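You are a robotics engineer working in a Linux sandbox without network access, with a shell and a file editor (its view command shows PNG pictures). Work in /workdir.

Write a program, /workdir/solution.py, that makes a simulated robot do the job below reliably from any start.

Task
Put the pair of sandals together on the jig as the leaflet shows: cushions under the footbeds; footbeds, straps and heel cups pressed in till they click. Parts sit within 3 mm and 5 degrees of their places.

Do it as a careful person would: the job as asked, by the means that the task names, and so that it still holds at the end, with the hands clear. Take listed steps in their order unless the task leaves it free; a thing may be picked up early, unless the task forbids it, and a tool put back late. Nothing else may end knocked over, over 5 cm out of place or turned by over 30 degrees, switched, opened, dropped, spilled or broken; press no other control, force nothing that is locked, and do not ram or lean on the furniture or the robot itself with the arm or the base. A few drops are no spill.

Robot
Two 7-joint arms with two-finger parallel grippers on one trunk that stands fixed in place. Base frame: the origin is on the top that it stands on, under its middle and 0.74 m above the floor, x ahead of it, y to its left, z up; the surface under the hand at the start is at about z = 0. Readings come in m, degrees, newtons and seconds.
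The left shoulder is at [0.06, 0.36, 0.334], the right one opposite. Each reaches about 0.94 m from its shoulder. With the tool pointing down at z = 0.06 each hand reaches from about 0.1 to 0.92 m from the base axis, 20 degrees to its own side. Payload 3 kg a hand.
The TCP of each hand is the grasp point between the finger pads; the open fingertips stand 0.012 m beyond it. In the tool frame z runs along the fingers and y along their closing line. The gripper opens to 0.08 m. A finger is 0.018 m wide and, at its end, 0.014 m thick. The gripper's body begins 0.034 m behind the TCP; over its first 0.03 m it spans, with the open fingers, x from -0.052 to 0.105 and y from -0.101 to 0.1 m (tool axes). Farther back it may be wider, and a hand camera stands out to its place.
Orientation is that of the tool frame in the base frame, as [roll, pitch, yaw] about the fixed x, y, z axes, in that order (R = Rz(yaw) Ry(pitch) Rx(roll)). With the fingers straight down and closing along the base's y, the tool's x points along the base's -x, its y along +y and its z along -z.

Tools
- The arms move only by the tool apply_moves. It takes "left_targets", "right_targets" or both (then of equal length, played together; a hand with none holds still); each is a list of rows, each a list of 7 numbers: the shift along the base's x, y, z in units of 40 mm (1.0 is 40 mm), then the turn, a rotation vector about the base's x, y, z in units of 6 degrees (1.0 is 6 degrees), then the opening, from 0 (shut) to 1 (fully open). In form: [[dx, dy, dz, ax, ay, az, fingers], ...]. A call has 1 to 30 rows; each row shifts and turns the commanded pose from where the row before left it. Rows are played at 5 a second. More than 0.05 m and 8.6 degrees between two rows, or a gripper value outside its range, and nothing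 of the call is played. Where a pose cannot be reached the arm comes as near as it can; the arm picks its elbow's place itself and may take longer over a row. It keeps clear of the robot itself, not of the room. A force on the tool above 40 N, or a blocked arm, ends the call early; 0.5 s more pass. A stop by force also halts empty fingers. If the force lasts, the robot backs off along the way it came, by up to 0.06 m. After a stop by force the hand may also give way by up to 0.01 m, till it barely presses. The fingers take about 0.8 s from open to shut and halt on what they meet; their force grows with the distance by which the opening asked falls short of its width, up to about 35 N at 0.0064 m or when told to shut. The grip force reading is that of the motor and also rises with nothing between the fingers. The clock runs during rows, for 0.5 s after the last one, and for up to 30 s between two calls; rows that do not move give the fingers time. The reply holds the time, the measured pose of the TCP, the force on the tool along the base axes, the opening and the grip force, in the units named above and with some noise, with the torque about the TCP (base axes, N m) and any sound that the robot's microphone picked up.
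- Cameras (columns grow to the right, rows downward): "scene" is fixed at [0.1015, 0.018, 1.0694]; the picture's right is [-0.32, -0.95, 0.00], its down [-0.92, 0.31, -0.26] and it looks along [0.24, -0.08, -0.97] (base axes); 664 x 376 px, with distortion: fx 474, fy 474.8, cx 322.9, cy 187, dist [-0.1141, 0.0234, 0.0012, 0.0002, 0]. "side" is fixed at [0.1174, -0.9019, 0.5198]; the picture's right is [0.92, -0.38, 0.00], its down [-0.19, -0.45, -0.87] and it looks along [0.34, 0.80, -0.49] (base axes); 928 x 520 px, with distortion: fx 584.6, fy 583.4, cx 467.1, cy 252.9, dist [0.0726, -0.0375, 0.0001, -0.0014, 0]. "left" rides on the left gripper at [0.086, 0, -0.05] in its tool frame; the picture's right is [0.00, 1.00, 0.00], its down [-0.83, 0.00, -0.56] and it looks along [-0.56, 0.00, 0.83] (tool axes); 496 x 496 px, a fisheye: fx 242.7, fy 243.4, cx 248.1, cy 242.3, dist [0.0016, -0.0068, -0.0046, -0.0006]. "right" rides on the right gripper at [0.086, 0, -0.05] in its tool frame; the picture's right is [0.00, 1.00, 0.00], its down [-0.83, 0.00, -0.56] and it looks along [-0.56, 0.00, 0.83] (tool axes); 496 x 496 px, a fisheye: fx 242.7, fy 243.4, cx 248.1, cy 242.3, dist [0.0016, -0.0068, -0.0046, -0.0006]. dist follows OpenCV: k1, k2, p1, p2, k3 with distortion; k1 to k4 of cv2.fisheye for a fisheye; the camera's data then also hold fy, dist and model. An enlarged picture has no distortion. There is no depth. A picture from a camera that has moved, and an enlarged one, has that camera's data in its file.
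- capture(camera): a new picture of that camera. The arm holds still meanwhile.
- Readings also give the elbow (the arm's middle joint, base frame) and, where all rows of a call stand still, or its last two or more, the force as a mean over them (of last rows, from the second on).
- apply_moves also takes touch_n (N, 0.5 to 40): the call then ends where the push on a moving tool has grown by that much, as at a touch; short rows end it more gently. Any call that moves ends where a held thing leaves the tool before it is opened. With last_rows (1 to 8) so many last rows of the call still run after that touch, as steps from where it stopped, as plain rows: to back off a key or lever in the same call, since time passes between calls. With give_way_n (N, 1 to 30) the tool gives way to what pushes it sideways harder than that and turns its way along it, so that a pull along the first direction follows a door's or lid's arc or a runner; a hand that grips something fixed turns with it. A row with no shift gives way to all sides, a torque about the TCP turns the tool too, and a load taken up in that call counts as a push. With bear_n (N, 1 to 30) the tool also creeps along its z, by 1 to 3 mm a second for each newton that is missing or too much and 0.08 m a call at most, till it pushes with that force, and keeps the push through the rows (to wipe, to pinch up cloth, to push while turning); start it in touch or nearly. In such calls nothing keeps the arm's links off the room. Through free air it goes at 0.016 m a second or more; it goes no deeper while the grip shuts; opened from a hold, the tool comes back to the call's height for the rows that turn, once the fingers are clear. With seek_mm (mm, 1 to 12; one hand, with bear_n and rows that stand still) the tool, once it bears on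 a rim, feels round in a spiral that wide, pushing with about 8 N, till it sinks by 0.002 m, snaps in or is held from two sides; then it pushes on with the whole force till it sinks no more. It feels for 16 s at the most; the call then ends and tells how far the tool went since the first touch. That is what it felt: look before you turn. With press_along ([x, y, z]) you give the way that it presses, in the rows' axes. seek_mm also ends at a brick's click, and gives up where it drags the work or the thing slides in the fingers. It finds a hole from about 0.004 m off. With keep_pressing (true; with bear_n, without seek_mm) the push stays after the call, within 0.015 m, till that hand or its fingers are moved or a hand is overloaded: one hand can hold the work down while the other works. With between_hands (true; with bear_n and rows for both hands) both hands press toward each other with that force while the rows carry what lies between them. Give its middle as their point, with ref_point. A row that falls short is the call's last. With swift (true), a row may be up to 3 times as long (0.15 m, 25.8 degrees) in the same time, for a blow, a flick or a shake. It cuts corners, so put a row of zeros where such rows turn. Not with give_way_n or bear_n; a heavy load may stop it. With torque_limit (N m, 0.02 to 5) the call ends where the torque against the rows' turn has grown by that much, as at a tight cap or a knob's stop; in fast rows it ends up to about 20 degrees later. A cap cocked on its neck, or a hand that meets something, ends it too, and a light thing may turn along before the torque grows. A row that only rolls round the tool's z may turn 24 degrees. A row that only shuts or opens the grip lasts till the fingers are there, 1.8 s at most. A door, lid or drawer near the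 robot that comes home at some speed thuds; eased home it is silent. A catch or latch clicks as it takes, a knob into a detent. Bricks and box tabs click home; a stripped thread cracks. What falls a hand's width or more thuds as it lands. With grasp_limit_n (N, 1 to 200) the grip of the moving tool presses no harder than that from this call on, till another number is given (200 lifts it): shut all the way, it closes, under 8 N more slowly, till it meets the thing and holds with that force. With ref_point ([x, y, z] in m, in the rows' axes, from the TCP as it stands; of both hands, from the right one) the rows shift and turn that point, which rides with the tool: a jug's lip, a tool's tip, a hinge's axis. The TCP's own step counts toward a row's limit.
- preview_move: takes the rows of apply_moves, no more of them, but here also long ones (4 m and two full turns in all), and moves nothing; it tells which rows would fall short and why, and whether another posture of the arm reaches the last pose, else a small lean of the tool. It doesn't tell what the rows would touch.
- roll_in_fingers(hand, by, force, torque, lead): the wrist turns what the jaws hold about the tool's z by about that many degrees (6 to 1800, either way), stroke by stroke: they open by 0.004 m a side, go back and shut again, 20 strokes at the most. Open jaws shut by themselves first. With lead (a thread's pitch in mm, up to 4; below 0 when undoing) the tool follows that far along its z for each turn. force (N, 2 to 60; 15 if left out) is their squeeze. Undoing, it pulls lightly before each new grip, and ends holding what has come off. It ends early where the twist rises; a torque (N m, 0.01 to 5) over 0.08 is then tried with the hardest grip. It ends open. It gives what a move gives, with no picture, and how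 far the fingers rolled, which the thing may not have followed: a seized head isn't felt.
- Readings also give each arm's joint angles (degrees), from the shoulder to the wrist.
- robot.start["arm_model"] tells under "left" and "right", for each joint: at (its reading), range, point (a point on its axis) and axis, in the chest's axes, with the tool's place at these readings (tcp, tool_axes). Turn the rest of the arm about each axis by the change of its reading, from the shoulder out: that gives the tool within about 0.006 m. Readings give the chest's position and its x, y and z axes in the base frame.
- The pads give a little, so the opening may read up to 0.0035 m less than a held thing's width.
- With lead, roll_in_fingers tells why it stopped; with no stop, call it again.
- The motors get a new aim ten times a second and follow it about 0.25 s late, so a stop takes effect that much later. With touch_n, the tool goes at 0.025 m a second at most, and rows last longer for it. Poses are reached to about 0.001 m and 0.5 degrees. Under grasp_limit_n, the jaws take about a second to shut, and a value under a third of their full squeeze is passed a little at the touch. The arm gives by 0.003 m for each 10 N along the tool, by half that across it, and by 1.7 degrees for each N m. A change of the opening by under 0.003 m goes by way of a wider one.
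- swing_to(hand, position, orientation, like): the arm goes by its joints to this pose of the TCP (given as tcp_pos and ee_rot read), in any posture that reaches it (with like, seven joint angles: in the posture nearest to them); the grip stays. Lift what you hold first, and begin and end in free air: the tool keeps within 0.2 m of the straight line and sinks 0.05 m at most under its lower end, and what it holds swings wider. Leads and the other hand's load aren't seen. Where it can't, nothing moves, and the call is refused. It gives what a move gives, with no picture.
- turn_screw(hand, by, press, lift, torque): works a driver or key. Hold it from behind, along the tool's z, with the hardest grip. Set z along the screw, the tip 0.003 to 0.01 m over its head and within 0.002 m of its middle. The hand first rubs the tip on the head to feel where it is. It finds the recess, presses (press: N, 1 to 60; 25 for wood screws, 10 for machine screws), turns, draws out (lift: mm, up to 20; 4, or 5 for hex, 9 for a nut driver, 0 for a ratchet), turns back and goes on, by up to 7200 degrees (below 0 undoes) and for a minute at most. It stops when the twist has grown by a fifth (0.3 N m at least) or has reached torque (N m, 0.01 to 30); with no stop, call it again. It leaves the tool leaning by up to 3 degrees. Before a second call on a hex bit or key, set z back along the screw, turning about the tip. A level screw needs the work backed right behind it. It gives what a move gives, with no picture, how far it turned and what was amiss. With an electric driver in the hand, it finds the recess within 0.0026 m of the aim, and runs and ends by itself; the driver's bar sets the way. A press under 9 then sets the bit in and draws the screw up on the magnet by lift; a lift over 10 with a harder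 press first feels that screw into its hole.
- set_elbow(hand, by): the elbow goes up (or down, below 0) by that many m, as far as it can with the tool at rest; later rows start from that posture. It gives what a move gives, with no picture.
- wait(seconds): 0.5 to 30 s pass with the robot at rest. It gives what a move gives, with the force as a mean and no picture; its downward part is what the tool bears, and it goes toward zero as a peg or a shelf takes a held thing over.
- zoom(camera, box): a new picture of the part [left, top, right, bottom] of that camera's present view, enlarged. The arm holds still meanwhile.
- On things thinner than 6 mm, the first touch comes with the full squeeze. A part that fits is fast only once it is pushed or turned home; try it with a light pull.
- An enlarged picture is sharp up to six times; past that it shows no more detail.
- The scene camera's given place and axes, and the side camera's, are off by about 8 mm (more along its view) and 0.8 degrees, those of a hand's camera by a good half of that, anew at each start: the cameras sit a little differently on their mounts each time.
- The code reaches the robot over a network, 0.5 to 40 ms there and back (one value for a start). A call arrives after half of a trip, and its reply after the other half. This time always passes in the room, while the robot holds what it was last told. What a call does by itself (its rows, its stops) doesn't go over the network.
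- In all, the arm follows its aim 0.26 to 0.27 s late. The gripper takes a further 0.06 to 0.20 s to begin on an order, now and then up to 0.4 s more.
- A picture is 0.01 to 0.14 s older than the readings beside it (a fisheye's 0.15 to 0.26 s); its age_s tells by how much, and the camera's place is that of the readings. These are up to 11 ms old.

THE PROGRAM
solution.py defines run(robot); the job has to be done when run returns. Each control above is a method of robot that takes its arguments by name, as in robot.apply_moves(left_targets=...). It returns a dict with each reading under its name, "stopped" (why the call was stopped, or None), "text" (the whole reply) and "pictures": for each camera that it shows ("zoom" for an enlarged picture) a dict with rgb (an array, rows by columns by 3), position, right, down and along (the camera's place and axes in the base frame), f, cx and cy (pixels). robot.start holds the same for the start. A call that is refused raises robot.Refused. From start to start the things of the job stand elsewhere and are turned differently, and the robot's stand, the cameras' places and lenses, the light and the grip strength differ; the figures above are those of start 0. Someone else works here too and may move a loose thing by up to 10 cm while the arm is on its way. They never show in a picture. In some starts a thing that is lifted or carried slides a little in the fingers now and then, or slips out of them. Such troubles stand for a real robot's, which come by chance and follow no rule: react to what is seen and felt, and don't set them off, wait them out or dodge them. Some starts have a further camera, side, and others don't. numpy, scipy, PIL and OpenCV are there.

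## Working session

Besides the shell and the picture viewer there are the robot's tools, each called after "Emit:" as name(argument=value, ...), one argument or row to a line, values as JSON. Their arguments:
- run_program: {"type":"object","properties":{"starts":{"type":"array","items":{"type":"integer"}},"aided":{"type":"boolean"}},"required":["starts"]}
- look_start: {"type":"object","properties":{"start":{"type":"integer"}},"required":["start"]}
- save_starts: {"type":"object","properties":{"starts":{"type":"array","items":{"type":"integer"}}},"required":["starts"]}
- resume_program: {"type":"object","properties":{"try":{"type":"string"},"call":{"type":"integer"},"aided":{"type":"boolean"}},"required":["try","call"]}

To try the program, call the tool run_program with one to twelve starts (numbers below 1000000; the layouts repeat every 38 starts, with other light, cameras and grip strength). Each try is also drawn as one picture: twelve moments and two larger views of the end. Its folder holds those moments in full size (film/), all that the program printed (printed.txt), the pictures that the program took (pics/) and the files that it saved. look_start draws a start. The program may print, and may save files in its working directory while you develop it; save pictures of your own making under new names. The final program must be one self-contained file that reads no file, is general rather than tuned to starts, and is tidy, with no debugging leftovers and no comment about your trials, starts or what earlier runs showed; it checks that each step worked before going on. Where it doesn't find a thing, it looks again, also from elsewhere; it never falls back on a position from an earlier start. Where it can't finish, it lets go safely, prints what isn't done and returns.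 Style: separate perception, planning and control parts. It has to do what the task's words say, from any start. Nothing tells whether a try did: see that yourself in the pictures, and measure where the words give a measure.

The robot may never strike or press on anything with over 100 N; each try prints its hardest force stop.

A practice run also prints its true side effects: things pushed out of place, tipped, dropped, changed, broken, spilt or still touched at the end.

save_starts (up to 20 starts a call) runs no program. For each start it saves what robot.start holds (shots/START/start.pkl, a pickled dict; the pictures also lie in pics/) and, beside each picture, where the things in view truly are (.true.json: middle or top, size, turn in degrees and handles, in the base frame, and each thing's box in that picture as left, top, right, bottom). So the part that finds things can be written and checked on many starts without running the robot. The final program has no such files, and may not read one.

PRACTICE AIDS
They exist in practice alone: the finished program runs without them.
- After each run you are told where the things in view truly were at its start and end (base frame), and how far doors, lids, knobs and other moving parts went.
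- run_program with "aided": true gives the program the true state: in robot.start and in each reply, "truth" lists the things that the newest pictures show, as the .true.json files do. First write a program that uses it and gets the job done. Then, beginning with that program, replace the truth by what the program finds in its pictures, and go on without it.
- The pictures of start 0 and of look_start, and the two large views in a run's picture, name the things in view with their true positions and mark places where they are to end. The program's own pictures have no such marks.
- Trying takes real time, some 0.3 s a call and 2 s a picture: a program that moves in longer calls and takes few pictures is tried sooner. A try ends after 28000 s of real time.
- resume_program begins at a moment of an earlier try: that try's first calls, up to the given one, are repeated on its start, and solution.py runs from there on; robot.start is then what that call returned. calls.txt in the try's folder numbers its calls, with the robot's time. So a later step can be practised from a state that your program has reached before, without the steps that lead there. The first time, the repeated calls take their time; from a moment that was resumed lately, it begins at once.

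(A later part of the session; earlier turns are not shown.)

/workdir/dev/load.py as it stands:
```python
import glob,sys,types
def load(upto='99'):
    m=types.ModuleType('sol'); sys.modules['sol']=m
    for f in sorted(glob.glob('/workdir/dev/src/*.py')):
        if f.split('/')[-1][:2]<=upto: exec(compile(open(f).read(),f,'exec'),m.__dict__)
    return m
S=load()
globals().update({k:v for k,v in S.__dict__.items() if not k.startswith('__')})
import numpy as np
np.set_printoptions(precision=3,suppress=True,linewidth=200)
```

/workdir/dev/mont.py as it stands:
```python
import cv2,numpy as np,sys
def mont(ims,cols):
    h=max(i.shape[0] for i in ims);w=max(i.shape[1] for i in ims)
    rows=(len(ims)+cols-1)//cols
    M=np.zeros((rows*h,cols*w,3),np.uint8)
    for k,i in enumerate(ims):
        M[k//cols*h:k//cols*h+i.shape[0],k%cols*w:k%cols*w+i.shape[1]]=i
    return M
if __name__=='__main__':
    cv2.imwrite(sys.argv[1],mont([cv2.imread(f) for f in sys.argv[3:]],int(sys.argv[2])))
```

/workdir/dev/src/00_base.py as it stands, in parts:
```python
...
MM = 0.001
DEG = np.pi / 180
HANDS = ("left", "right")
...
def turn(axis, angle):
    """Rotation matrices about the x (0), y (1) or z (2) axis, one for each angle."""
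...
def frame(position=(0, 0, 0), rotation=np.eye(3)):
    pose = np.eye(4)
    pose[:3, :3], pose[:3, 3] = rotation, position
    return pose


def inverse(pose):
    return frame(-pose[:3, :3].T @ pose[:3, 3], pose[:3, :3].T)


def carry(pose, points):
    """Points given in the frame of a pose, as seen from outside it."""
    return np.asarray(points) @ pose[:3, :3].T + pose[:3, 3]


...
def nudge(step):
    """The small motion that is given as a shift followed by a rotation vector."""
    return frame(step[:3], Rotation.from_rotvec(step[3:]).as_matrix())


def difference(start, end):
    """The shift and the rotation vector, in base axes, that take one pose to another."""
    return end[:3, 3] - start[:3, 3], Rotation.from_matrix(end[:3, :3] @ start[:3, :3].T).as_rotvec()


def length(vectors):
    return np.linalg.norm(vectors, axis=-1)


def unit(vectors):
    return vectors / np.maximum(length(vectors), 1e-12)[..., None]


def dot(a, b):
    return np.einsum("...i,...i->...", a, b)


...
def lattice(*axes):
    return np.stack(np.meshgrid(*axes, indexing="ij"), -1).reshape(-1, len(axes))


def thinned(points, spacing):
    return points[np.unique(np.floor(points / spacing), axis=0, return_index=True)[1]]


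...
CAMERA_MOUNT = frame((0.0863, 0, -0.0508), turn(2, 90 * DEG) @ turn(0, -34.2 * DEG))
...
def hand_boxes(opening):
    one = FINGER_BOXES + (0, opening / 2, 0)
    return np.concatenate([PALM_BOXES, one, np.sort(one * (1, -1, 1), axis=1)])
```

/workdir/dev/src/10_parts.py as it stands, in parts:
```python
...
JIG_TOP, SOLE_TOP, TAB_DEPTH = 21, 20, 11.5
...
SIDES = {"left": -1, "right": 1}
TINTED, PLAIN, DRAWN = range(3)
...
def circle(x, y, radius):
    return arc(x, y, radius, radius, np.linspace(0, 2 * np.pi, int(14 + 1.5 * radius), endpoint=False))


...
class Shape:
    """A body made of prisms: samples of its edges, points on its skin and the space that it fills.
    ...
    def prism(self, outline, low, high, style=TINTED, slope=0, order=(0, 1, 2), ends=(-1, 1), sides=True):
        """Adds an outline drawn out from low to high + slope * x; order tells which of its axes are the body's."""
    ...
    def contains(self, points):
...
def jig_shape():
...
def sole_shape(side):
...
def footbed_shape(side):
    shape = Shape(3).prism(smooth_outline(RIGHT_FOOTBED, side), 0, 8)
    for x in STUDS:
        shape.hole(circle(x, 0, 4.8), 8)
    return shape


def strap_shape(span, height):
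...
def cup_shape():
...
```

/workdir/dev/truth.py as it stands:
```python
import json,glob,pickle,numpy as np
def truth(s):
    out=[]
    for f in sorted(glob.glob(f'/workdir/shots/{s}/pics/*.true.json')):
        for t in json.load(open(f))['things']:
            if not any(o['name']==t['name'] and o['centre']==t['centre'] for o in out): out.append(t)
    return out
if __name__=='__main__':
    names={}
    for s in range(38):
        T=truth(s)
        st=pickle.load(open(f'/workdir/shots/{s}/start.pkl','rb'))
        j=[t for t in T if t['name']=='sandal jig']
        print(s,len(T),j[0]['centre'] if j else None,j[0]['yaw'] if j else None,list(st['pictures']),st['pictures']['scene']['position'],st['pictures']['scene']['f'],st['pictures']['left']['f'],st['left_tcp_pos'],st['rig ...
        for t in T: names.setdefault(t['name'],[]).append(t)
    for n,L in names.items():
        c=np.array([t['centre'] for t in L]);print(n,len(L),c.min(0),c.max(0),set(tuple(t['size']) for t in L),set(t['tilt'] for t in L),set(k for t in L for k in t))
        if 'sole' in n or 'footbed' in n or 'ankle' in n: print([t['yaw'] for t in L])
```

View /workdir/pics/m1.png

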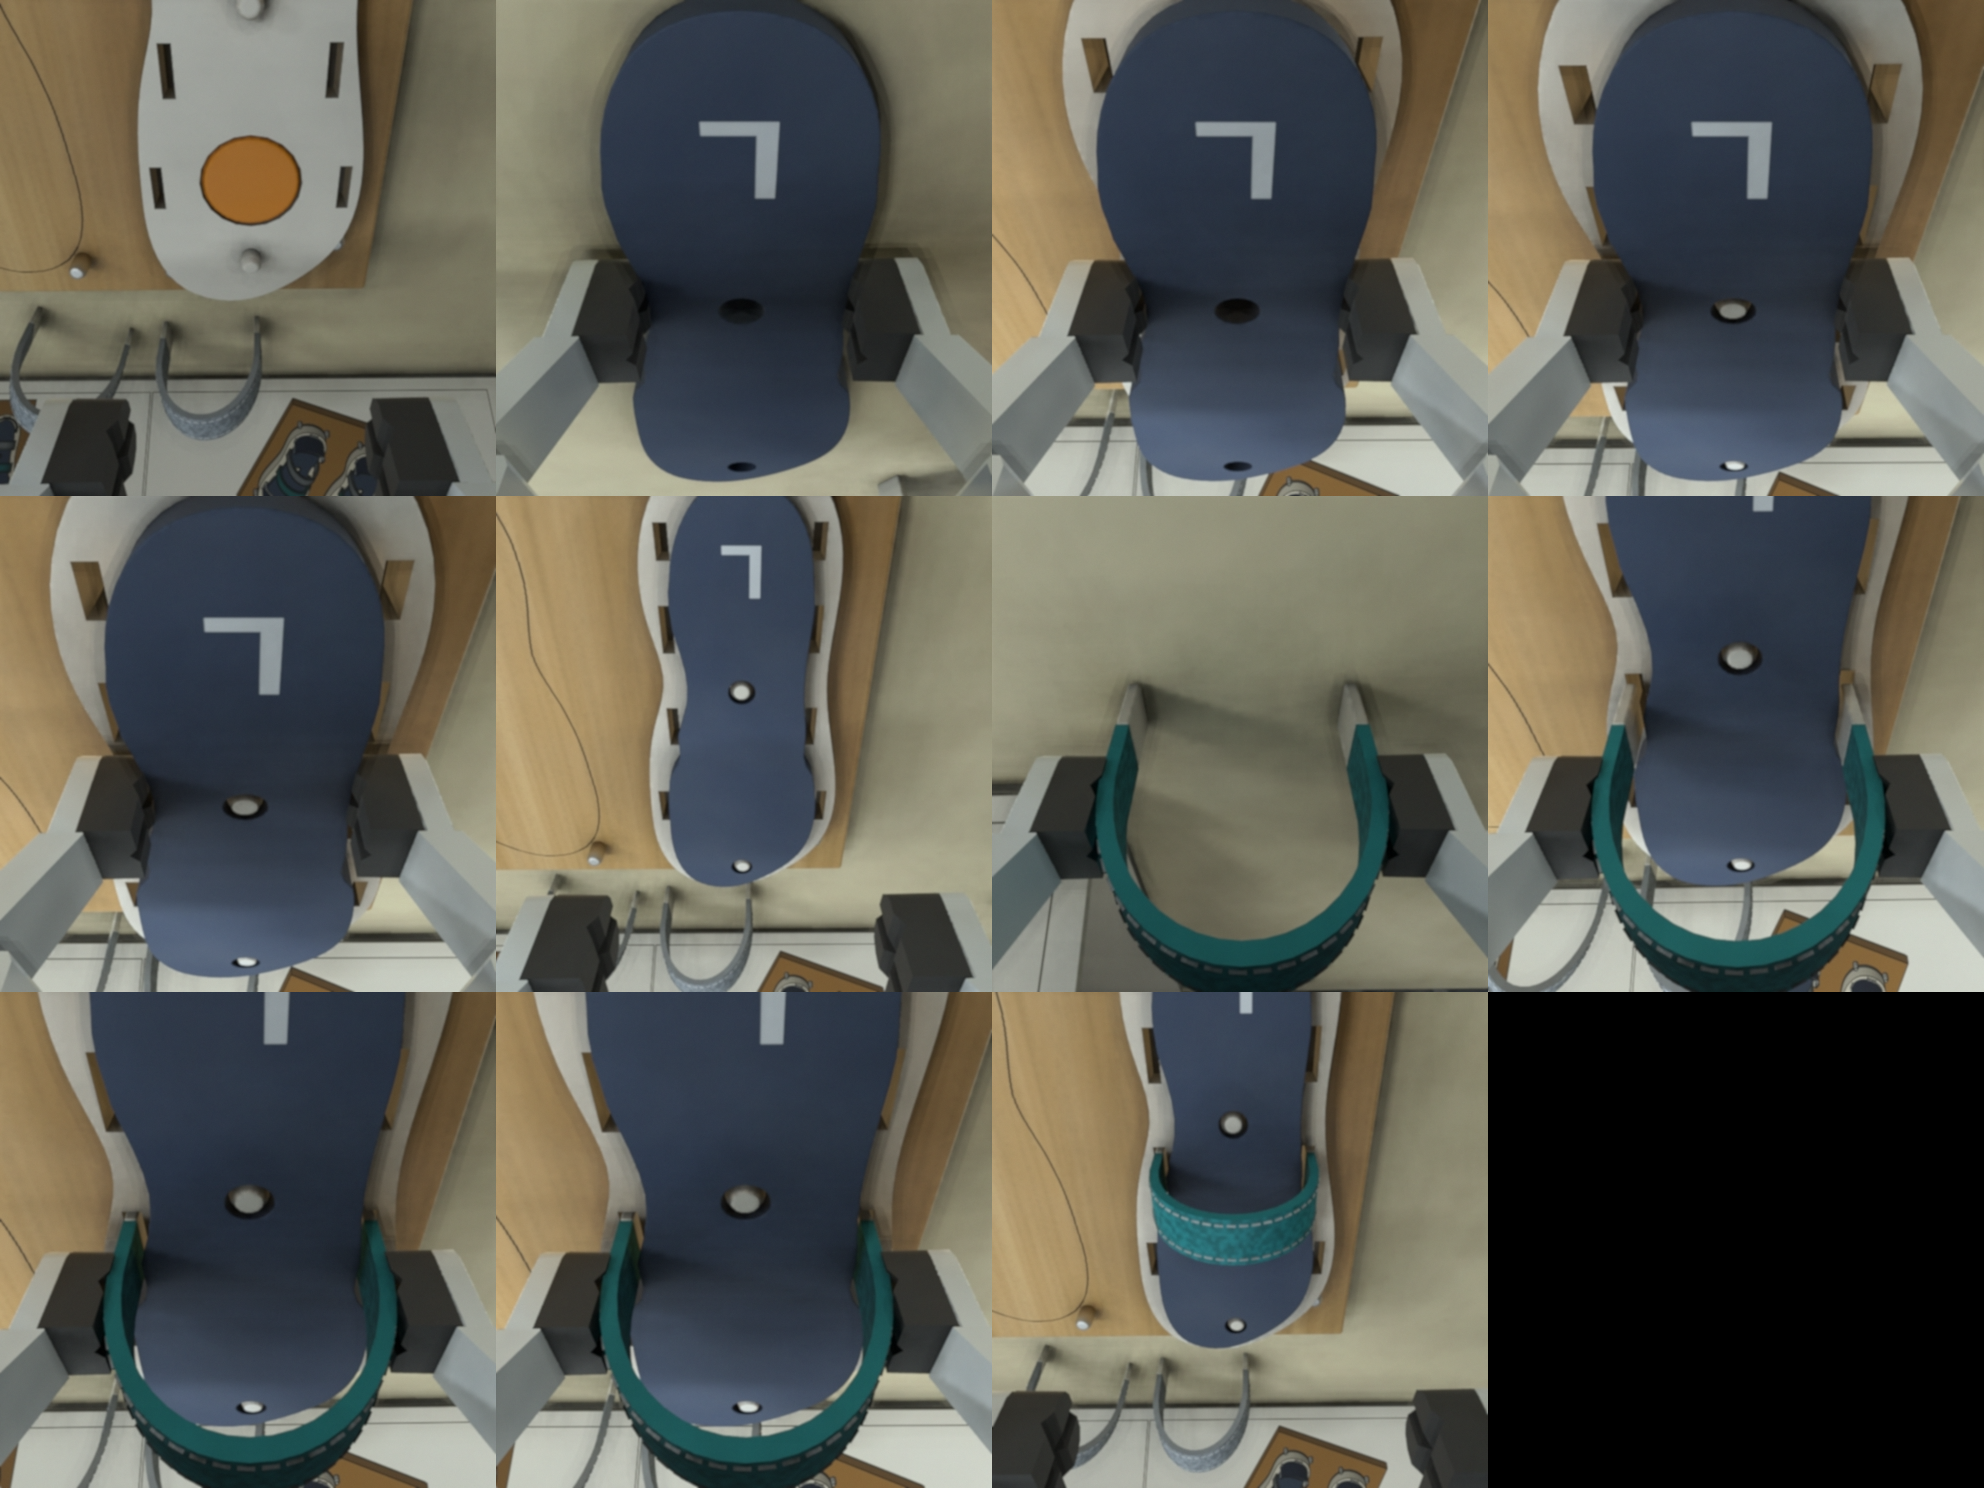

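```bash
cd /workdir/dev; cat >> src/10_parts.py <<'E'


X, Y, Z = np.eye(3)
# A hold: the point between the pads, the line along which they close, the part's width there and how awkward it is.
Hold = namedtuple("Hold", "point axis width cost")
# A colour: log(red / green), log(blue / green) and the log of the brightness beside the table's, each with its spread.
Colour = namedtuple("Colour", "mean spread")
# A kind of part. turns: in how many turns about z it looks the same. undersides: the directions that may point down
# when it has tipped over. seat: its place on a sole. lead: how far it sinks into that place. clicks: if it latches.
Kind = namedtuple("Kind", "name shape colour turns undersides holds seat lead clicks")

NAVY = Colour((-0.14, 0.42, -1.2), (0.12, 0.2, 0.6))


def sole_kind(name, side):
    holds = [Hold((-22, -1.2 * side, 12), Y, 61, 0), Hold((-56, 0, 12), Y, 65, 1.5), Hold((74, 0, 24), Y, 6, 99)][:2]
    holds += [Hold((-11, 0, 16), X, 65, 3), Hold((40, 29.3, 16), Y, 22, 5), Hold((40, -29.3, 16), Y, 22, 5)]
    colour = Colour((0.05, -0.05, 0.15), (0.06, 0.06, 0.3))
    return Kind(name + " sole", sole_shape(side), colour, 1, [], holds, (0, 0, 0), 11, False)


def footbed_kind(name, side):
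    holds = [Hold((-21, -1.1 * side, 4), Y, 42, 0), Hold((42, 0, 4), Y, 61, 2), Hold((-50, 0, 4), Y, 45.5, 2.5)]
    colour = Colour((-0.12, 0.24, -0.7), (0.1, 0.12, 0.5))
    return Kind(name + " footbed", footbed_shape(side), colour, 1, [], holds, (0, 0, SOLE_TOP), 8, True)


def cushion_kind(name, x, diameter, colour):
    shape = Shape().prism(circle(0, 0, diameter / 2), 0, 9)
    return Kind(name, shape, colour, 12, [X], [Hold((0, 0, 5), Y, diameter, 0)], (x, 0, SOLE_TOP - 9), 9, False)


def strap_kind(name, x, span, height, colour):
    holds = [Hold((0, 0, 12 + 0.22 * height), Y, span, 0), Hold((0, 0, height - 2), X, 16, 3)]
    return Kind(name, strap_shape(span, height), colour, 2, [X, Z], holds, (x, 0, SOLE_TOP - TAB_DEPTH), TAB_DEPTH, True)


JIG = Kind("jig", jig_shape(), Colour((0.26, -0.42, -0.1), (0.07, 0.14, 0.4)), 1, [], [], None, 0, False)
SOLES = {side: sole_kind(name, side) for name, side in SIDES.items()}
FOOTBEDS = {side: footbed_kind(name, side) for name, side in SIDES.items()}
CUSHIONS = [cushion_kind("heel cushion", -58, 28, Colour((0.9, -0.2, -0.5), (0.3, 0.16, 0.6))),
            cushion_kind("ball cushion", 40, 36, Colour((0.45, -1.0, -0.2), (0.14, 0.35, 0.6)))]
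STRAPS = [strap_kind("toe strap", 42, 71, 44, NAVY),
          strap_kind("instep strap", 0, 56, 55.5, Colour((-0.7, -0.05, -0.6), (0.35, 0.1, 0.6))),
          strap_kind("ankle strap", -40, 54, 64.5, Colour((0.0, -0.02, -0.3), (0.06, 0.08, 0.3)))]
CUP = Kind("heel cup", cup_shape(), NAVY, 1, [X, -X, unit(np.array([15.5, 0, 29]))],
           [Hold((-5, 0, 29), Y, 52, 0), Hold((-27.5, 0, 42), X, 4, 3)], (-63, 0, SOLE_TOP - TAB_DEPTH), TAB_DEPTH, True)
# The leaflet's steps: each is a kind of part and the side of the sandal that gets it.
STEPS = ([(kinds[side], side) for kinds in [SOLES] for side in SIDES.values()]
         + [(kind, side) for side in SIDES.values() for kind in CUSHIONS]
         + [(FOOTBEDS[side], side) for side in SIDES.values()]
         + list(product(STRAPS + [CUP], SIDES.values())))
E
cat > src/20_view.py <<'E'
# ======================================================================================================================
# Perception
# ======================================================================================================================

TABLE = Colour((0.08, -0.23, 0), (0.05, 0.08, 0.5))


class Eye:
    """What has been learnt about a hand's camera: the error of its mount, in the tool frame, and its colour cast."""

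    def __init__(self):
        self.correction = np.eye(4)
        self.cast = np.zeros(2)


def sample(image, pixels):
    """An image's values at an array of pixel positions."""
    flat = np.ascontiguousarray(pixels, np.float32).reshape(-1, 2)
    rows = np.resize(flat, (len(flat) // 1000 + 1, 1000, 2))
    values = cv2.remap(image, rows, None, cv2.INTER_LINEAR, borderMode=cv2.BORDER_REPLICATE)
    return values.reshape((-1,) + image.shape[2:])[:len(flat)].reshape(pixels.shape[:-1] + image.shape[2:])


def blurred(image, sigma):
    return cv2.GaussianBlur(image, (0, 0), sigma)


class View:
    """A picture from a hand's camera, with the hand's pose and opening."""

    def __init__(self, picture, eye, tool, opening):
        axes = Rotation.from_matrix(np.transpose([picture["right"], picture["down"], picture["along"]])).as_matrix()
        self.mount = inverse(tool) @ frame(picture["position"], axes)
        self.eye, self.tool, self.opening = eye, tool, opening
        self.focal = np.array([picture["f"], picture.get("fy", picture["f"])])
        self.centre = np.array([picture["cx"], picture["cy"]])
        self.distortion = picture.get("dist")
        self.rgb = np.asarray(picture["rgb"])
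        self.size = np.array(self.rgb.shape[1::-1])

    @property
    def pose(self):
        return self.tool @ self.eye.correction @ self.mount

    @cached_property
    def colours(self):
        """For each pixel log(red / green), log(blue / green) and the log of its brightness."""
        mixing = np.float32([(1, -1, 0), (0, -1, 1), (0.3, 0.45, 0.25)])
        return np.log(self.rgb.astype(np.float32) + 10) @ mixing.T

    @cached_property
    def true_colours(self):
        """The colours without the camera's cast, and with the brightness taken beside that of the background."""
        brightness = self.colours[::8, ::8, 2]
        level = np.percentile(brightness[brightness > np.log(20)], 60)
        return self.colours - np.float32([*self.eye.cast, level])

    def likeness(self, colour):
        """From 0 to 1, how much each pixel looks like a colour."""
        misfit = (self.true_colours - np.float32(colour.mean)) / np.float32(colour.spread)
        return 1 / (1 + (dot(misfit, misfit) / 3) ** 3)

    def project(self, points):
        local = carry(inverse(self.pose), points)
        if self.distortion is None:
            scale = 1 / np.maximum(local[..., 2], 1e-4)
        else:
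            radius = length(local[..., :2]) + 1e-9
            angle = np.minimum(np.arctan2(radius, local[..., 2]), 1.5)
            scale = angle * np.polyval([*self.distortion[::-1], 1], angle ** 2) / radius
        return local[..., :2] * scale[..., None] * self.focal + self.centre

    def pixel_size(self, point):
        """The length that one pixel covers at a point."""
        across = unit(np.cross(point - self.pose[:3, 3], self.pose[:3, 1]))
        return MM / length(self.project(point + MM * across) - self.project(point))

    def shows(self, points, margin=MM):
        """Which points are in the picture and not behind the hand."""
        pixels = self.project(points)
        shown = ((pixels > 3) & (pixels < self.size - 4)).all(-1)
        shown &= unit(points - self.pose[:3, 3]) @ self.pose[:3, 2] > np.cos(64 * DEG)
        lens = (self.eye.correction @ self.mount)[:3, 3]
        shown[shown] = ~behind_hand(lens, carry(inverse(self.tool), points[shown]), self.opening, margin)
        return shown


def behind_hand(lens, points, opening, margin):
    """Which points the palm or a finger hides from the camera's lens, all in the tool frame."""
    rays, hidden = points - lens + 1e-9, np.zeros(len(points), bool)
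    for low, high in hand_boxes(opening):
        if high[0] < 40 * MM:
            a, b = (low - margin - lens) / rays, (high + margin - lens) / rays
            enter, leave = np.minimum(a, b).max(-1), np.maximum(a, b).min(-1)
            hidden |= (enter < leave) & (enter < 1) & (leave > 0)
    return hidden
E
cat > data.py <<'E'
from load import *
from truth import truth
import pickle
KN={k.name:k for k in [JIG]+[s[0] for s in STEPS]}
def tkind(n): return KN.get(n.replace('sandal ',''))
def tpose(t):
    k=tkind(t['name']); R=turn(2,(t['yaw']+(90 if k is JIG else 0))*DEG)
    p=frame(np.array(t['centre'])-R@k.shape.middle,R)
    if abs(p[2,3])<.0012: p[2,3]=0
    return p
def dataset(s):
    L=pickle.load(open(f'/workdir/runs/018_start{s}/log.pkl','rb')); eyes={h:Eye() for h in HANDS}; V=[]
    for l in L:
        v=View(l['pic'],eyes[l['hand']],l['tool'],.08); v.tag=l['tag']; v.hand=l['hand']; v.q=l['q']; V.append(v)
    return V,eyes,[(tkind(t['name']),tpose(t)) for t in truth(s)]
SETS=(5,11,16,25,27,36)
E
python - <<'E'
from data import *
from mont import mont
ims=[]
for s in SETS:
    V,eyes,T=dataset(s)
    for h in HANDS:
        vs=[v for v in V if v.hand==h and v.tag.startswith('fish') and v.tag.endswith(' 0')]
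        if not vs: continue
        j=T[0][1][:3,3]; v=min(vs,key=lambda v:abs(v.pose[1,3]-j[1])); im=v.rgb[...,::-1].copy()
        P=lattice(np.arange(0,.8,.02),np.arange(-1,.8,.02),[0]); m=v.shows(P)
        c=sample(v.colours,v.project(P[m])); 
        for u in v.project(P[~m]): cv2.circle(im,tuple(int(a) for a in u),0,(0,0,255))
        ims.append(im)
cv2.imwrite('/workdir/pics/m1.png',mont(ims,4))
E
```

```text
(no output)
```

View /workdir/pics/m1.png

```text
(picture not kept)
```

```bash
cd /workdir/dev; python - <<'E'
s=open('src/20_view.py').read()
a=s.index("        lens = (self.eye.correction @ self.mount)[:3, 3]")
s=s[:a]+'''        start, lens = carry(inverse(self.tool), points[shown]), (self.eye.correction @ self.mount)[:3, 3]
        spans = [crossing(start, lens, low - margin, high + margin)
                 for low, high in hand_boxes(self.opening) if high[0] < lens[0] / 2]
        shown[shown] = np.all([enter >= leave for enter, leave in spans], axis=0)
        return shown

    def sees(self, points, things):
        """Which points it shows, and not behind one of the things."""
        seen = self.shows(points)
        for thing in things:
            shape, inward = thing.kind.shape, inverse(thing.pose)
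            start, lens = carry(inward, points), carry(inward, self.pose[:3, 3])
            enter, leave = crossing(start, lens, *shape.bounds)
            near = seen & (enter < leave)
            if near.any():
                shares = np.linspace(enter[near], leave[near], 30)[..., None]
                seen[near] = ~shape.contains(start[near] + shares * (lens - start[near])).any(0)
        return seen


def crossing(starts, end, low, high):
    """At which shares of their lengths lines enter and leave a box."""
    a, b = (np.array([low, high])[:, None] - starts) / (end - starts + 1e-12)
    return np.minimum(a, b).max(-1).clip(0, 1), np.maximum(a, b).min(-1).clip(0, 1)
'''
open('src/20_view.py','w').write(s)
s=open('src/10_parts.py').read()
s=s.replace('''    @cached_property
    def bounds(self):''','''    @cached_property
    def core(self):
        """Points just inside the body where it has its own colour."""
        points, _, normal_a, normal_b = self.edges[self.styles == TINTED].transpose(1, 0, 2)
        return thinned(points - 0.7 * self.spacing * MM * unit(normal_a + normal_b), 2 * self.spacing * MM)

    @cached_property
    def bounds(self):''')
s=s.replace(", Hold((74, 0, 24), Y, 6, 99)][:2]","]")
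s+='''

class Thing:
    """A part or the jig, where it is believed to be."""

    def __init__(self, kind, pose):
        self.kind, self.pose = kind, pose

    @property
    def middle(self):
        return carry(self.pose, self.kind.shape.middle)

    @property
    def skin(self):
        return carry(self.pose, self.kind.shape.skin)

    @property
    def sparse_skin(self):
        return carry(self.pose, self.kind.shape.sparse_skin)
'''
open('src/10_parts.py','w').write(s)
E
cat > src/22_fit.py <<'E'


# A match of a model with pictures: the shares of its edges that were met, of its colour and of it that was in sight.
Match = namedtuple("Match", "pose edges colour sight")
# What was found across a model's edges: their points, how a shift of each moves it across its edge in the picture,
# and for each the distances and strengths of the edges in the picture near it.
Trace = namedtuple("Trace", "points pulls distances strengths")


def facing_edges(shape, pose, lens, every=1):
    """A shape's edges that may show from a lens: points, directions, outward normals, styles and which are outlines."""
    points, along, normal_a, normal_b = (shape.edges[::every] @ pose[:3, :3].T).transpose(1, 0, 2)
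    points, styles = points + pose[:3, 3], shape.styles[::every]
    faces_a, faces_b = dot(normal_a, lens - points) > 0, dot(normal_b, lens - points) > 0
    outline = faces_a != faces_b
    keep = outline | (faces_a & ((dot(normal_a, normal_b) < 0.7) | (styles == DRAWN)))
    return points[keep], along[keep], unit(normal_a + normal_b)[keep], styles[keep], outline[keep]


def trace_edges(view, thing, others, scale):
    """Searches across each visible edge of a thing, as far as three times a scale, for edges in the picture."""
    lens = view.pose[:3, 3]
    points, along, outward, styles, _ = facing_edges(thing.kind.shape, thing.pose, lens)
    across = np.cross(along, unit(points - lens))
    seen = view.sees(points + 0.5 * MM * outward, [thing, *others]) & (length(across) > 0.2)
    points, along, across, styles = points[seen], along[seen], across[seen], styles[seen]
    step = scale / 3
    distances = step * np.arange(-11, 12)
    image = blurred(view.colours, max(0.6, 0.8 * step / view.pixel_size(thing.middle)))
    lines = points[:, None] + distances[:, None] * unit(across)[:, None]
    profile = np.mean([sample(image, view.project(lines + aside * MM * along[:, None])) for aside in (-1, 0, 1)], axis=0)
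    before, here, after = profile[:, :-4], profile[:, 2:-2], profile[:, 4:]
    contrast = np.where((styles == DRAWN)[:, None], (before + after - 2 * here)[..., 2].clip(0),
                        1.5 * length(profile[:, 3:-1] - profile[:, 1:-3]))
    before, here, after = contrast[:, :-2], contrast[:, 1:-1], contrast[:, 2:]
    peaks = (here > before) & (here >= after)
    distances = distances[3:-3] + step * (after - before) / np.where(peaks, 4 * here - 2 * before - 2 * after, np.inf)
    strengths = peaks * here ** 2 / (here ** 2 + 0.07 ** 2) * here / (here.max(1, keepdims=True) + 1e-6)
    return Trace(points, across, distances, strengths)


def leverage(pivot, trace):
    """How far each edge moves across itself for a shift along or a turn about each axis of a pivot."""
    pulls = unit(trace.pulls) @ pivot[:3, :3]
    return np.c_[pulls, np.cross(carry(inverse(pivot), trace.points), pulls)]


def align(views, thing, others, play, reach, pivot=None, mount_play=np.zeros(6)):
    """Fits a thing's edges to pictures in which they lie within a reach of where they are expected.

    play tells how far it may be off along and about the axes of the pivot (by default the base's, at its middle).
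    With mount_play the error of the camera's mount is fitted as well.
    """
    pivot = frame(thing.middle) if pivot is None else pivot
    spread, state, eye = np.r_[play, mount_play], np.zeros(12), views[0].eye
    correction, trial = eye.correction, Thing(thing.kind, thing.pose)
    finest = max(0.4 * MM, 1.3 * min(view.pixel_size(thing.middle) for view in views))
    coarsest = max(reach / 2, finest)
    for scale in [*np.geomspace(coarsest, finest, 2 + int(2 * np.log(coarsest / finest))), finest]:
        traces = [trace_edges(view, trial, others, scale) for view in views]
        slopes = spread * np.concatenate([np.c_[leverage(pivot, trace), -leverage(view.tool, trace)]
                                          for view, trace in zip(views, traces)]) / scale
        _, pulls, distances, strengths = map(np.concatenate, zip(*traces))
        targets, sizes = distances / scale + (slopes @ state)[:, None], length(pulls)
        for width in (1.5, 1.2, 1, 1, 0.8, 0.8):
            nearness = strengths * np.exp(-0.5 * ((targets - (slopes @ state)[:, None]) / width) ** 2)
            total = nearness.sum(1) + 1e-9
            weighted = slopes.T * (sizes * total / (total + 0.15) * 120 / (len(sizes) + 120))
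            state = np.linalg.solve(weighted @ slopes + np.eye(12), weighted @ (dot(nearness, targets) / total))
        trial.pose = pivot @ nudge((spread * state)[:6]) @ inverse(pivot) @ thing.pose
        eye.correction = nudge((spread * state)[6:]) @ correction
    met = (strengths * np.exp(-0.5 * (distances / max(finest, 0.8 * MM)) ** 2)).max(1, initial=0)
    core = carry(trial.pose, thing.kind.shape.core)
    colours = np.concatenate([sample(view.likeness(thing.kind.colour), view.project(core))[view.sees(core, others)]
                              for view in views])
    return Match(trial.pose, met @ sizes / (sizes.sum() + 1), colours.sum() / (len(colours) + 1),
                 len(colours) / len(core) / len(views))


def play(x=0, y=0, z=0, roll=0, pitch=0, yaw=0):
    """How far a pose may be off, given in mm and degrees."""
    return np.array([x * MM, y * MM, z * MM, roll * DEG, pitch * DEG, yaw * DEG])
E
cat >> data.py <<'E'
def overlay(v,things,others=(),up=1,text=''):
    im=cv2.resize(v.rgb[...,::-1],None,fx=up,fy=up,interpolation=cv2.INTER_CUBIC)
    for t in things:
        tr=trace_edges(v,t,[o for o in others if o is not t],max(.5*MM,1.3*v.pixel_size(t.middle)))
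        met=(tr.strengths*np.exp(-.5*(tr.distances/max(.8*MM,1.3*v.pixel_size(t.middle)))**2)).max(1,initial=0)
        for u,m in zip(v.project(tr.points),met):
            x,y=np.round((u+.5)*up-.5).astype(int); im[y:y+1,x:x+1]=(0,255,0) if m>.35 else (0,0,255); 
            if up>1 or v.distortion is None: cv2.circle(im,(x,y),1,(0,255,0) if m>.35 else (0,0,255),-1)
    if text: cv2.putText(im,text,(3,14),0,.45,(0,0,0),3);cv2.putText(im,text,(3,14),0,.45,(0,255,255),1)
    return im
def err(a,b):
    s,r=difference(b,a); return np.r_[s/MM,r/DEG].round(2)
E
python - <<'E'
from data import *
from mont import mont
import time
ims=[];cal={}
for s in SETS:
    V,eyes,T=dataset(s)
    for h in HANDS:
        vs=[v for v in V if v.hand==h and v.tag=='jig']
        jig=Thing(*T[0])
        far=[v for v in V if v.hand==h and v.tag.startswith('tile') and v.shows(jig.sparse_skin).mean()>.4]
        if not vs: continue
        t0=time.time()
        m=align(vs+far,jig,[],play(10,10,.3,0,0,3),.014,mount_play=play(6,6,6,.7,.7,.7))
        print(s,h,len(vs),len(far),err(m.pose,jig.pose),np.round(m[1:],2),err(eyes[h].correction,np.eye(4)),err(eyes[h].correction@vs[0].mount,CAMERA_MOUNT),round(time.time()-t0,2))
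        cal[s,h]=eyes[h].correction
        j=Thing(JIG,m.pose)
        for v in vs+far: mm=align([v],j,[],play(5,5,5,0,0,2),.002); print('    ',err(mm.pose,j.pose),np.round(mm[1:],2))
        ims.append(overlay(vs[0],[j]))
pickle.dump(cal,open('cal18.pkl','wb'))
cv2.imwrite('/workdir/pics/m1.png',mont(ims,4))
E
```

```text
5 right 4 2 [ 0.82  0.33 -0.03  0.    0.    0.05] [0.49 0.97 0.94] [-0.66 -0.41 -3.25 -0.1  -0.09 -0.43] [-0.19 -1.05 -3.07 -0.08 -0.07 -0.33] 0.51
     [ 0.13 -0.17 -0.33  0.    0.   -0.01] [0.62 0.98 1.  ]
     [-0.2  -0.04  0.11  0.    0.   -0.01] [0.59 0.96 1.  ]
     [-0.04  0.07 -0.07  0.    0.   -0.01] [0.58 0.97 1.  ]
     [ 0.06  0.16 -0.39  0.    0.    0.02] [0.6  0.98 1.  ]
     [0.02 0.26 0.13 0.   0.   0.  ] [0.65 0.97 0.94]
     [ 0.03 -0.25 -0.04  0.    0.    0.  ] [0.68 0.95 0.73]
11 left 4 0 [ 0.53  0.8  -0.    0.    0.   -0.45] [0.71 0.73 1.  ] [-1.47  2.96 -0.12  0.01 -0.24 -0.03] [-1.47  2.83 -0.    0.12 -0.15  0.03] 0.27
     [-0.04 -0.01 -0.36  0.    0.    0.01] [0.71 0.72 1.  ]
     [-0.02 -0.05  0.1   0.    0.   -0.04] [0.71 0.64 1.  ]
     [-0.11  0.04  0.17  0.    0.    0.  ] [0.71 0.74 1.  ]
     [ 0.07 -0.04  0.07  0.    0.    0.03] [0.7 0.8 1. ]
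11 right 4 3 [ 0.43  0.92 -0.03  0.    0.    0.01] [0.78 0.9  0.87] [ 0.65 -3.19 -8.5   0.12 -0.06 -0.03] [ 0.51 -3.11 -8.55  0.15  0.09  0.05] 0.48
     [ 0.29 -0.07 -0.55  0.    0.   -0.04] [0.84 0.89 1.  ]
     [ 0.06 -0.19 -0.57  0.    0.   -0.02] [0.87 0.88 1.  ]
     [-0.23 -0.09  0.26  0.    0.   -0.01] [0.86 0.93 1.  ]
     [-0.1   0.2  -0.31  0.    0.    0.04] [0.85 0.94 1.  ]
     [ 0.07  0.4  -0.34  0.    0.    0.04] [0.75 0.78 0.51]
     [-0.21  0.14 -0.32  0.    0.    0.01] [0.87 0.96 0.57]
     [ 0.01 -0.36 -0.72  0.    0.   -0.04] [0.85 0.88 0.97]
16 left 4 0 [-0.2  -0.13  0.01  0.    0.    0.18] [0.84 0.86 0.99] [ 1.75 -2.25  3.95 -0.13  0.26  0.01] [ 1.17 -2.43  3.47 -0.12  0.21  0.03] 0.28
     [ 0.08  0.08  0.17  0.    0.   -0.01] [0.85 0.83 0.99]
     [ 0.14 -0.03  0.16  0.    0.    0.02] [0.85 0.82 1.  ]
     [-0.11 -0.   -0.29  0.    0.   -0.01] [0.84 0.89 0.99]
     [-0.02  0.03  0.    0.    0.   -0.01] [0.83 0.91 1.  ]
16 right 4 4 [-0.1  -0.32  0.02  0.    0.    0.07] [0.67 0.41 0.78] [ 0.87  1.88 -1.16 -0.06 -0.03 -0.12] [ 0.73  1.78 -1.32 -0.13 -0.09 -0.19] 0.53
     [-0.03 -0.02 -0.03  0.    0.    0.01] [0.77 0.4  1.  ]
     [-0.01 -0.06 -0.23  0.    0.    0.04] [0.78 0.34 1.  ]
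     [ 0.05  0.   -0.43  0.    0.   -0.01] [0.77 0.45 1.  ]
     [-0.02  0.1  -0.2   0.    0.    0.01] [0.76 0.49 1.  ]
     [-0.05  0.77 -0.88  0.    0.   -0.04] [0.73 0.36 0.6 ]
     [-0.03 -0.06 -0.25  0.    0.    0.04] [0.82 0.23 0.5 ]
     [-0.03 -0.14  0.16  0.    0.    0.03] [0.86 0.63 0.52]
     [-0.2  -0.85 -1.54  0.    0.    0.01] [0.8  0.33 0.64]
25 left 4 0 [0.53 0.48 0.   0.   0.   0.06] [0.85 0.9  1.  ] [ 0.08 -1.12  0.6  -0.39 -0.46 -0.  ] [ 0.75 -1.45  1.04 -0.32 -0.36  0.04] 0.27
     [ 0.05  0.   -0.27  0.    0.   -0.03] [0.85 0.87 1.  ]
     [-0.12 -0.08  0.14  0.    0.    0.01] [0.87 0.88 1.  ]
     [-0.1   0.09  0.14  0.    0.   -0.  ] [0.85 0.92 1.  ]
     [ 0.04 -0.02 -0.06  0.    0.    0.03] [0.84 0.93 1.  ]
25 right 1 3 [0.95 1.57 0.02 0.   0.   0.02] [0.77 0.9  0.54] [-4.24  1.25  7.5   0.16 -0.15 -0.28] [-4.49  1.23  7.83  0.14 -0.24 -0.3 ] 0.23
     [ 0.13 -0.02 -0.38  0.    0.   -0.05] [0.82 0.92 1.  ]
     [-0.21  0.32 -0.7   0.    0.    0.08] [0.83 0.98 0.42]
     [ 0.23 -0.3  -1.68  0.    0.    0.01] [0.88 0.9  0.39]
     [-0.6  -0.9  -1.52  0.    0.   -0.22] [0.75 0.72 0.34]
27 left 4 1 [-0.08 -0.06 -0.04  0.    0.    0.  ] [0.61 0.95 0.92] [-0.12 -3.85  3.17 -0.03  0.46  0.16] [-0.57 -3.71  2.43 -0.04  0.4   0.11] 0.36
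     [ 0.05  0.07  0.09  0.    0.   -0.  ] [0.74 0.96 0.99]
     [0.   0.02 0.11 0.   0.   0.02] [0.73 0.95 1.  ]
     [-0.04  0.08 -0.13  0.    0.   -0.01] [0.73 0.96 1.  ]
     [ 0.09 -0.03  0.02  0.    0.    0.04] [0.72 0.97 1.  ]
     [-0.24 -0.56 -1.42  0.    0.   -0.02] [0.75 0.88 0.62]
27 right 4 3 [-0.09  0.09  0.03  0.    0.   -0.03] [0.76 0.92 0.78] [ 2.53 -1.38  7.54  0.09  0.    0.55] [ 2.19 -0.47  7.53  0.03 -0.    0.58] 0.46
     [ 0.07 -0.05 -0.07  0.    0.   -0.02] [0.83 0.9  0.99]
     [-0.11 -0.03 -0.08  0.    0.    0.01] [0.85 0.9  1.  ]
     [ 0.06  0.06 -0.12  0.    0.   -0.03] [0.84 0.93 0.98]
     [-0.03  0.08 -0.26  0.    0.    0.02] [0.82 0.94 1.  ]
     [-0.11  0.6  -0.77  0.    0.   -0.02] [0.79 0.86 0.52]
     [ 0.08 -0.21  0.11  0.    0.    0.04] [0.86 0.9  0.5 ]
     [ 0.07 -0.17  0.56  0.    0.    0.01] [0.88 0.98 0.44]
36 left 4 0 [ 0.01 -0.15 -0.01  0.    0.   -0.64] [0.84 0.84 1.  ] [ 0.81 -0.2  -2.18  0.1  -0.36 -0.03] [ 1.01  0.04 -2.04  0.09 -0.36 -0.05] 0.27
     [ 0.03 -0.07  0.13  0.    0.    0.  ] [0.85 0.83 1.  ]
     [-0.09  0.17 -0.07  0.    0.   -0.04] [0.86 0.8  1.  ]
     [ 0.16 -0.01 -0.    0.    0.    0.02] [0.83 0.85 1.  ]
     [-0.09 -0.08 -0.15  0.    0.    0.  ] [0.82 0.88 1.  ]
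```

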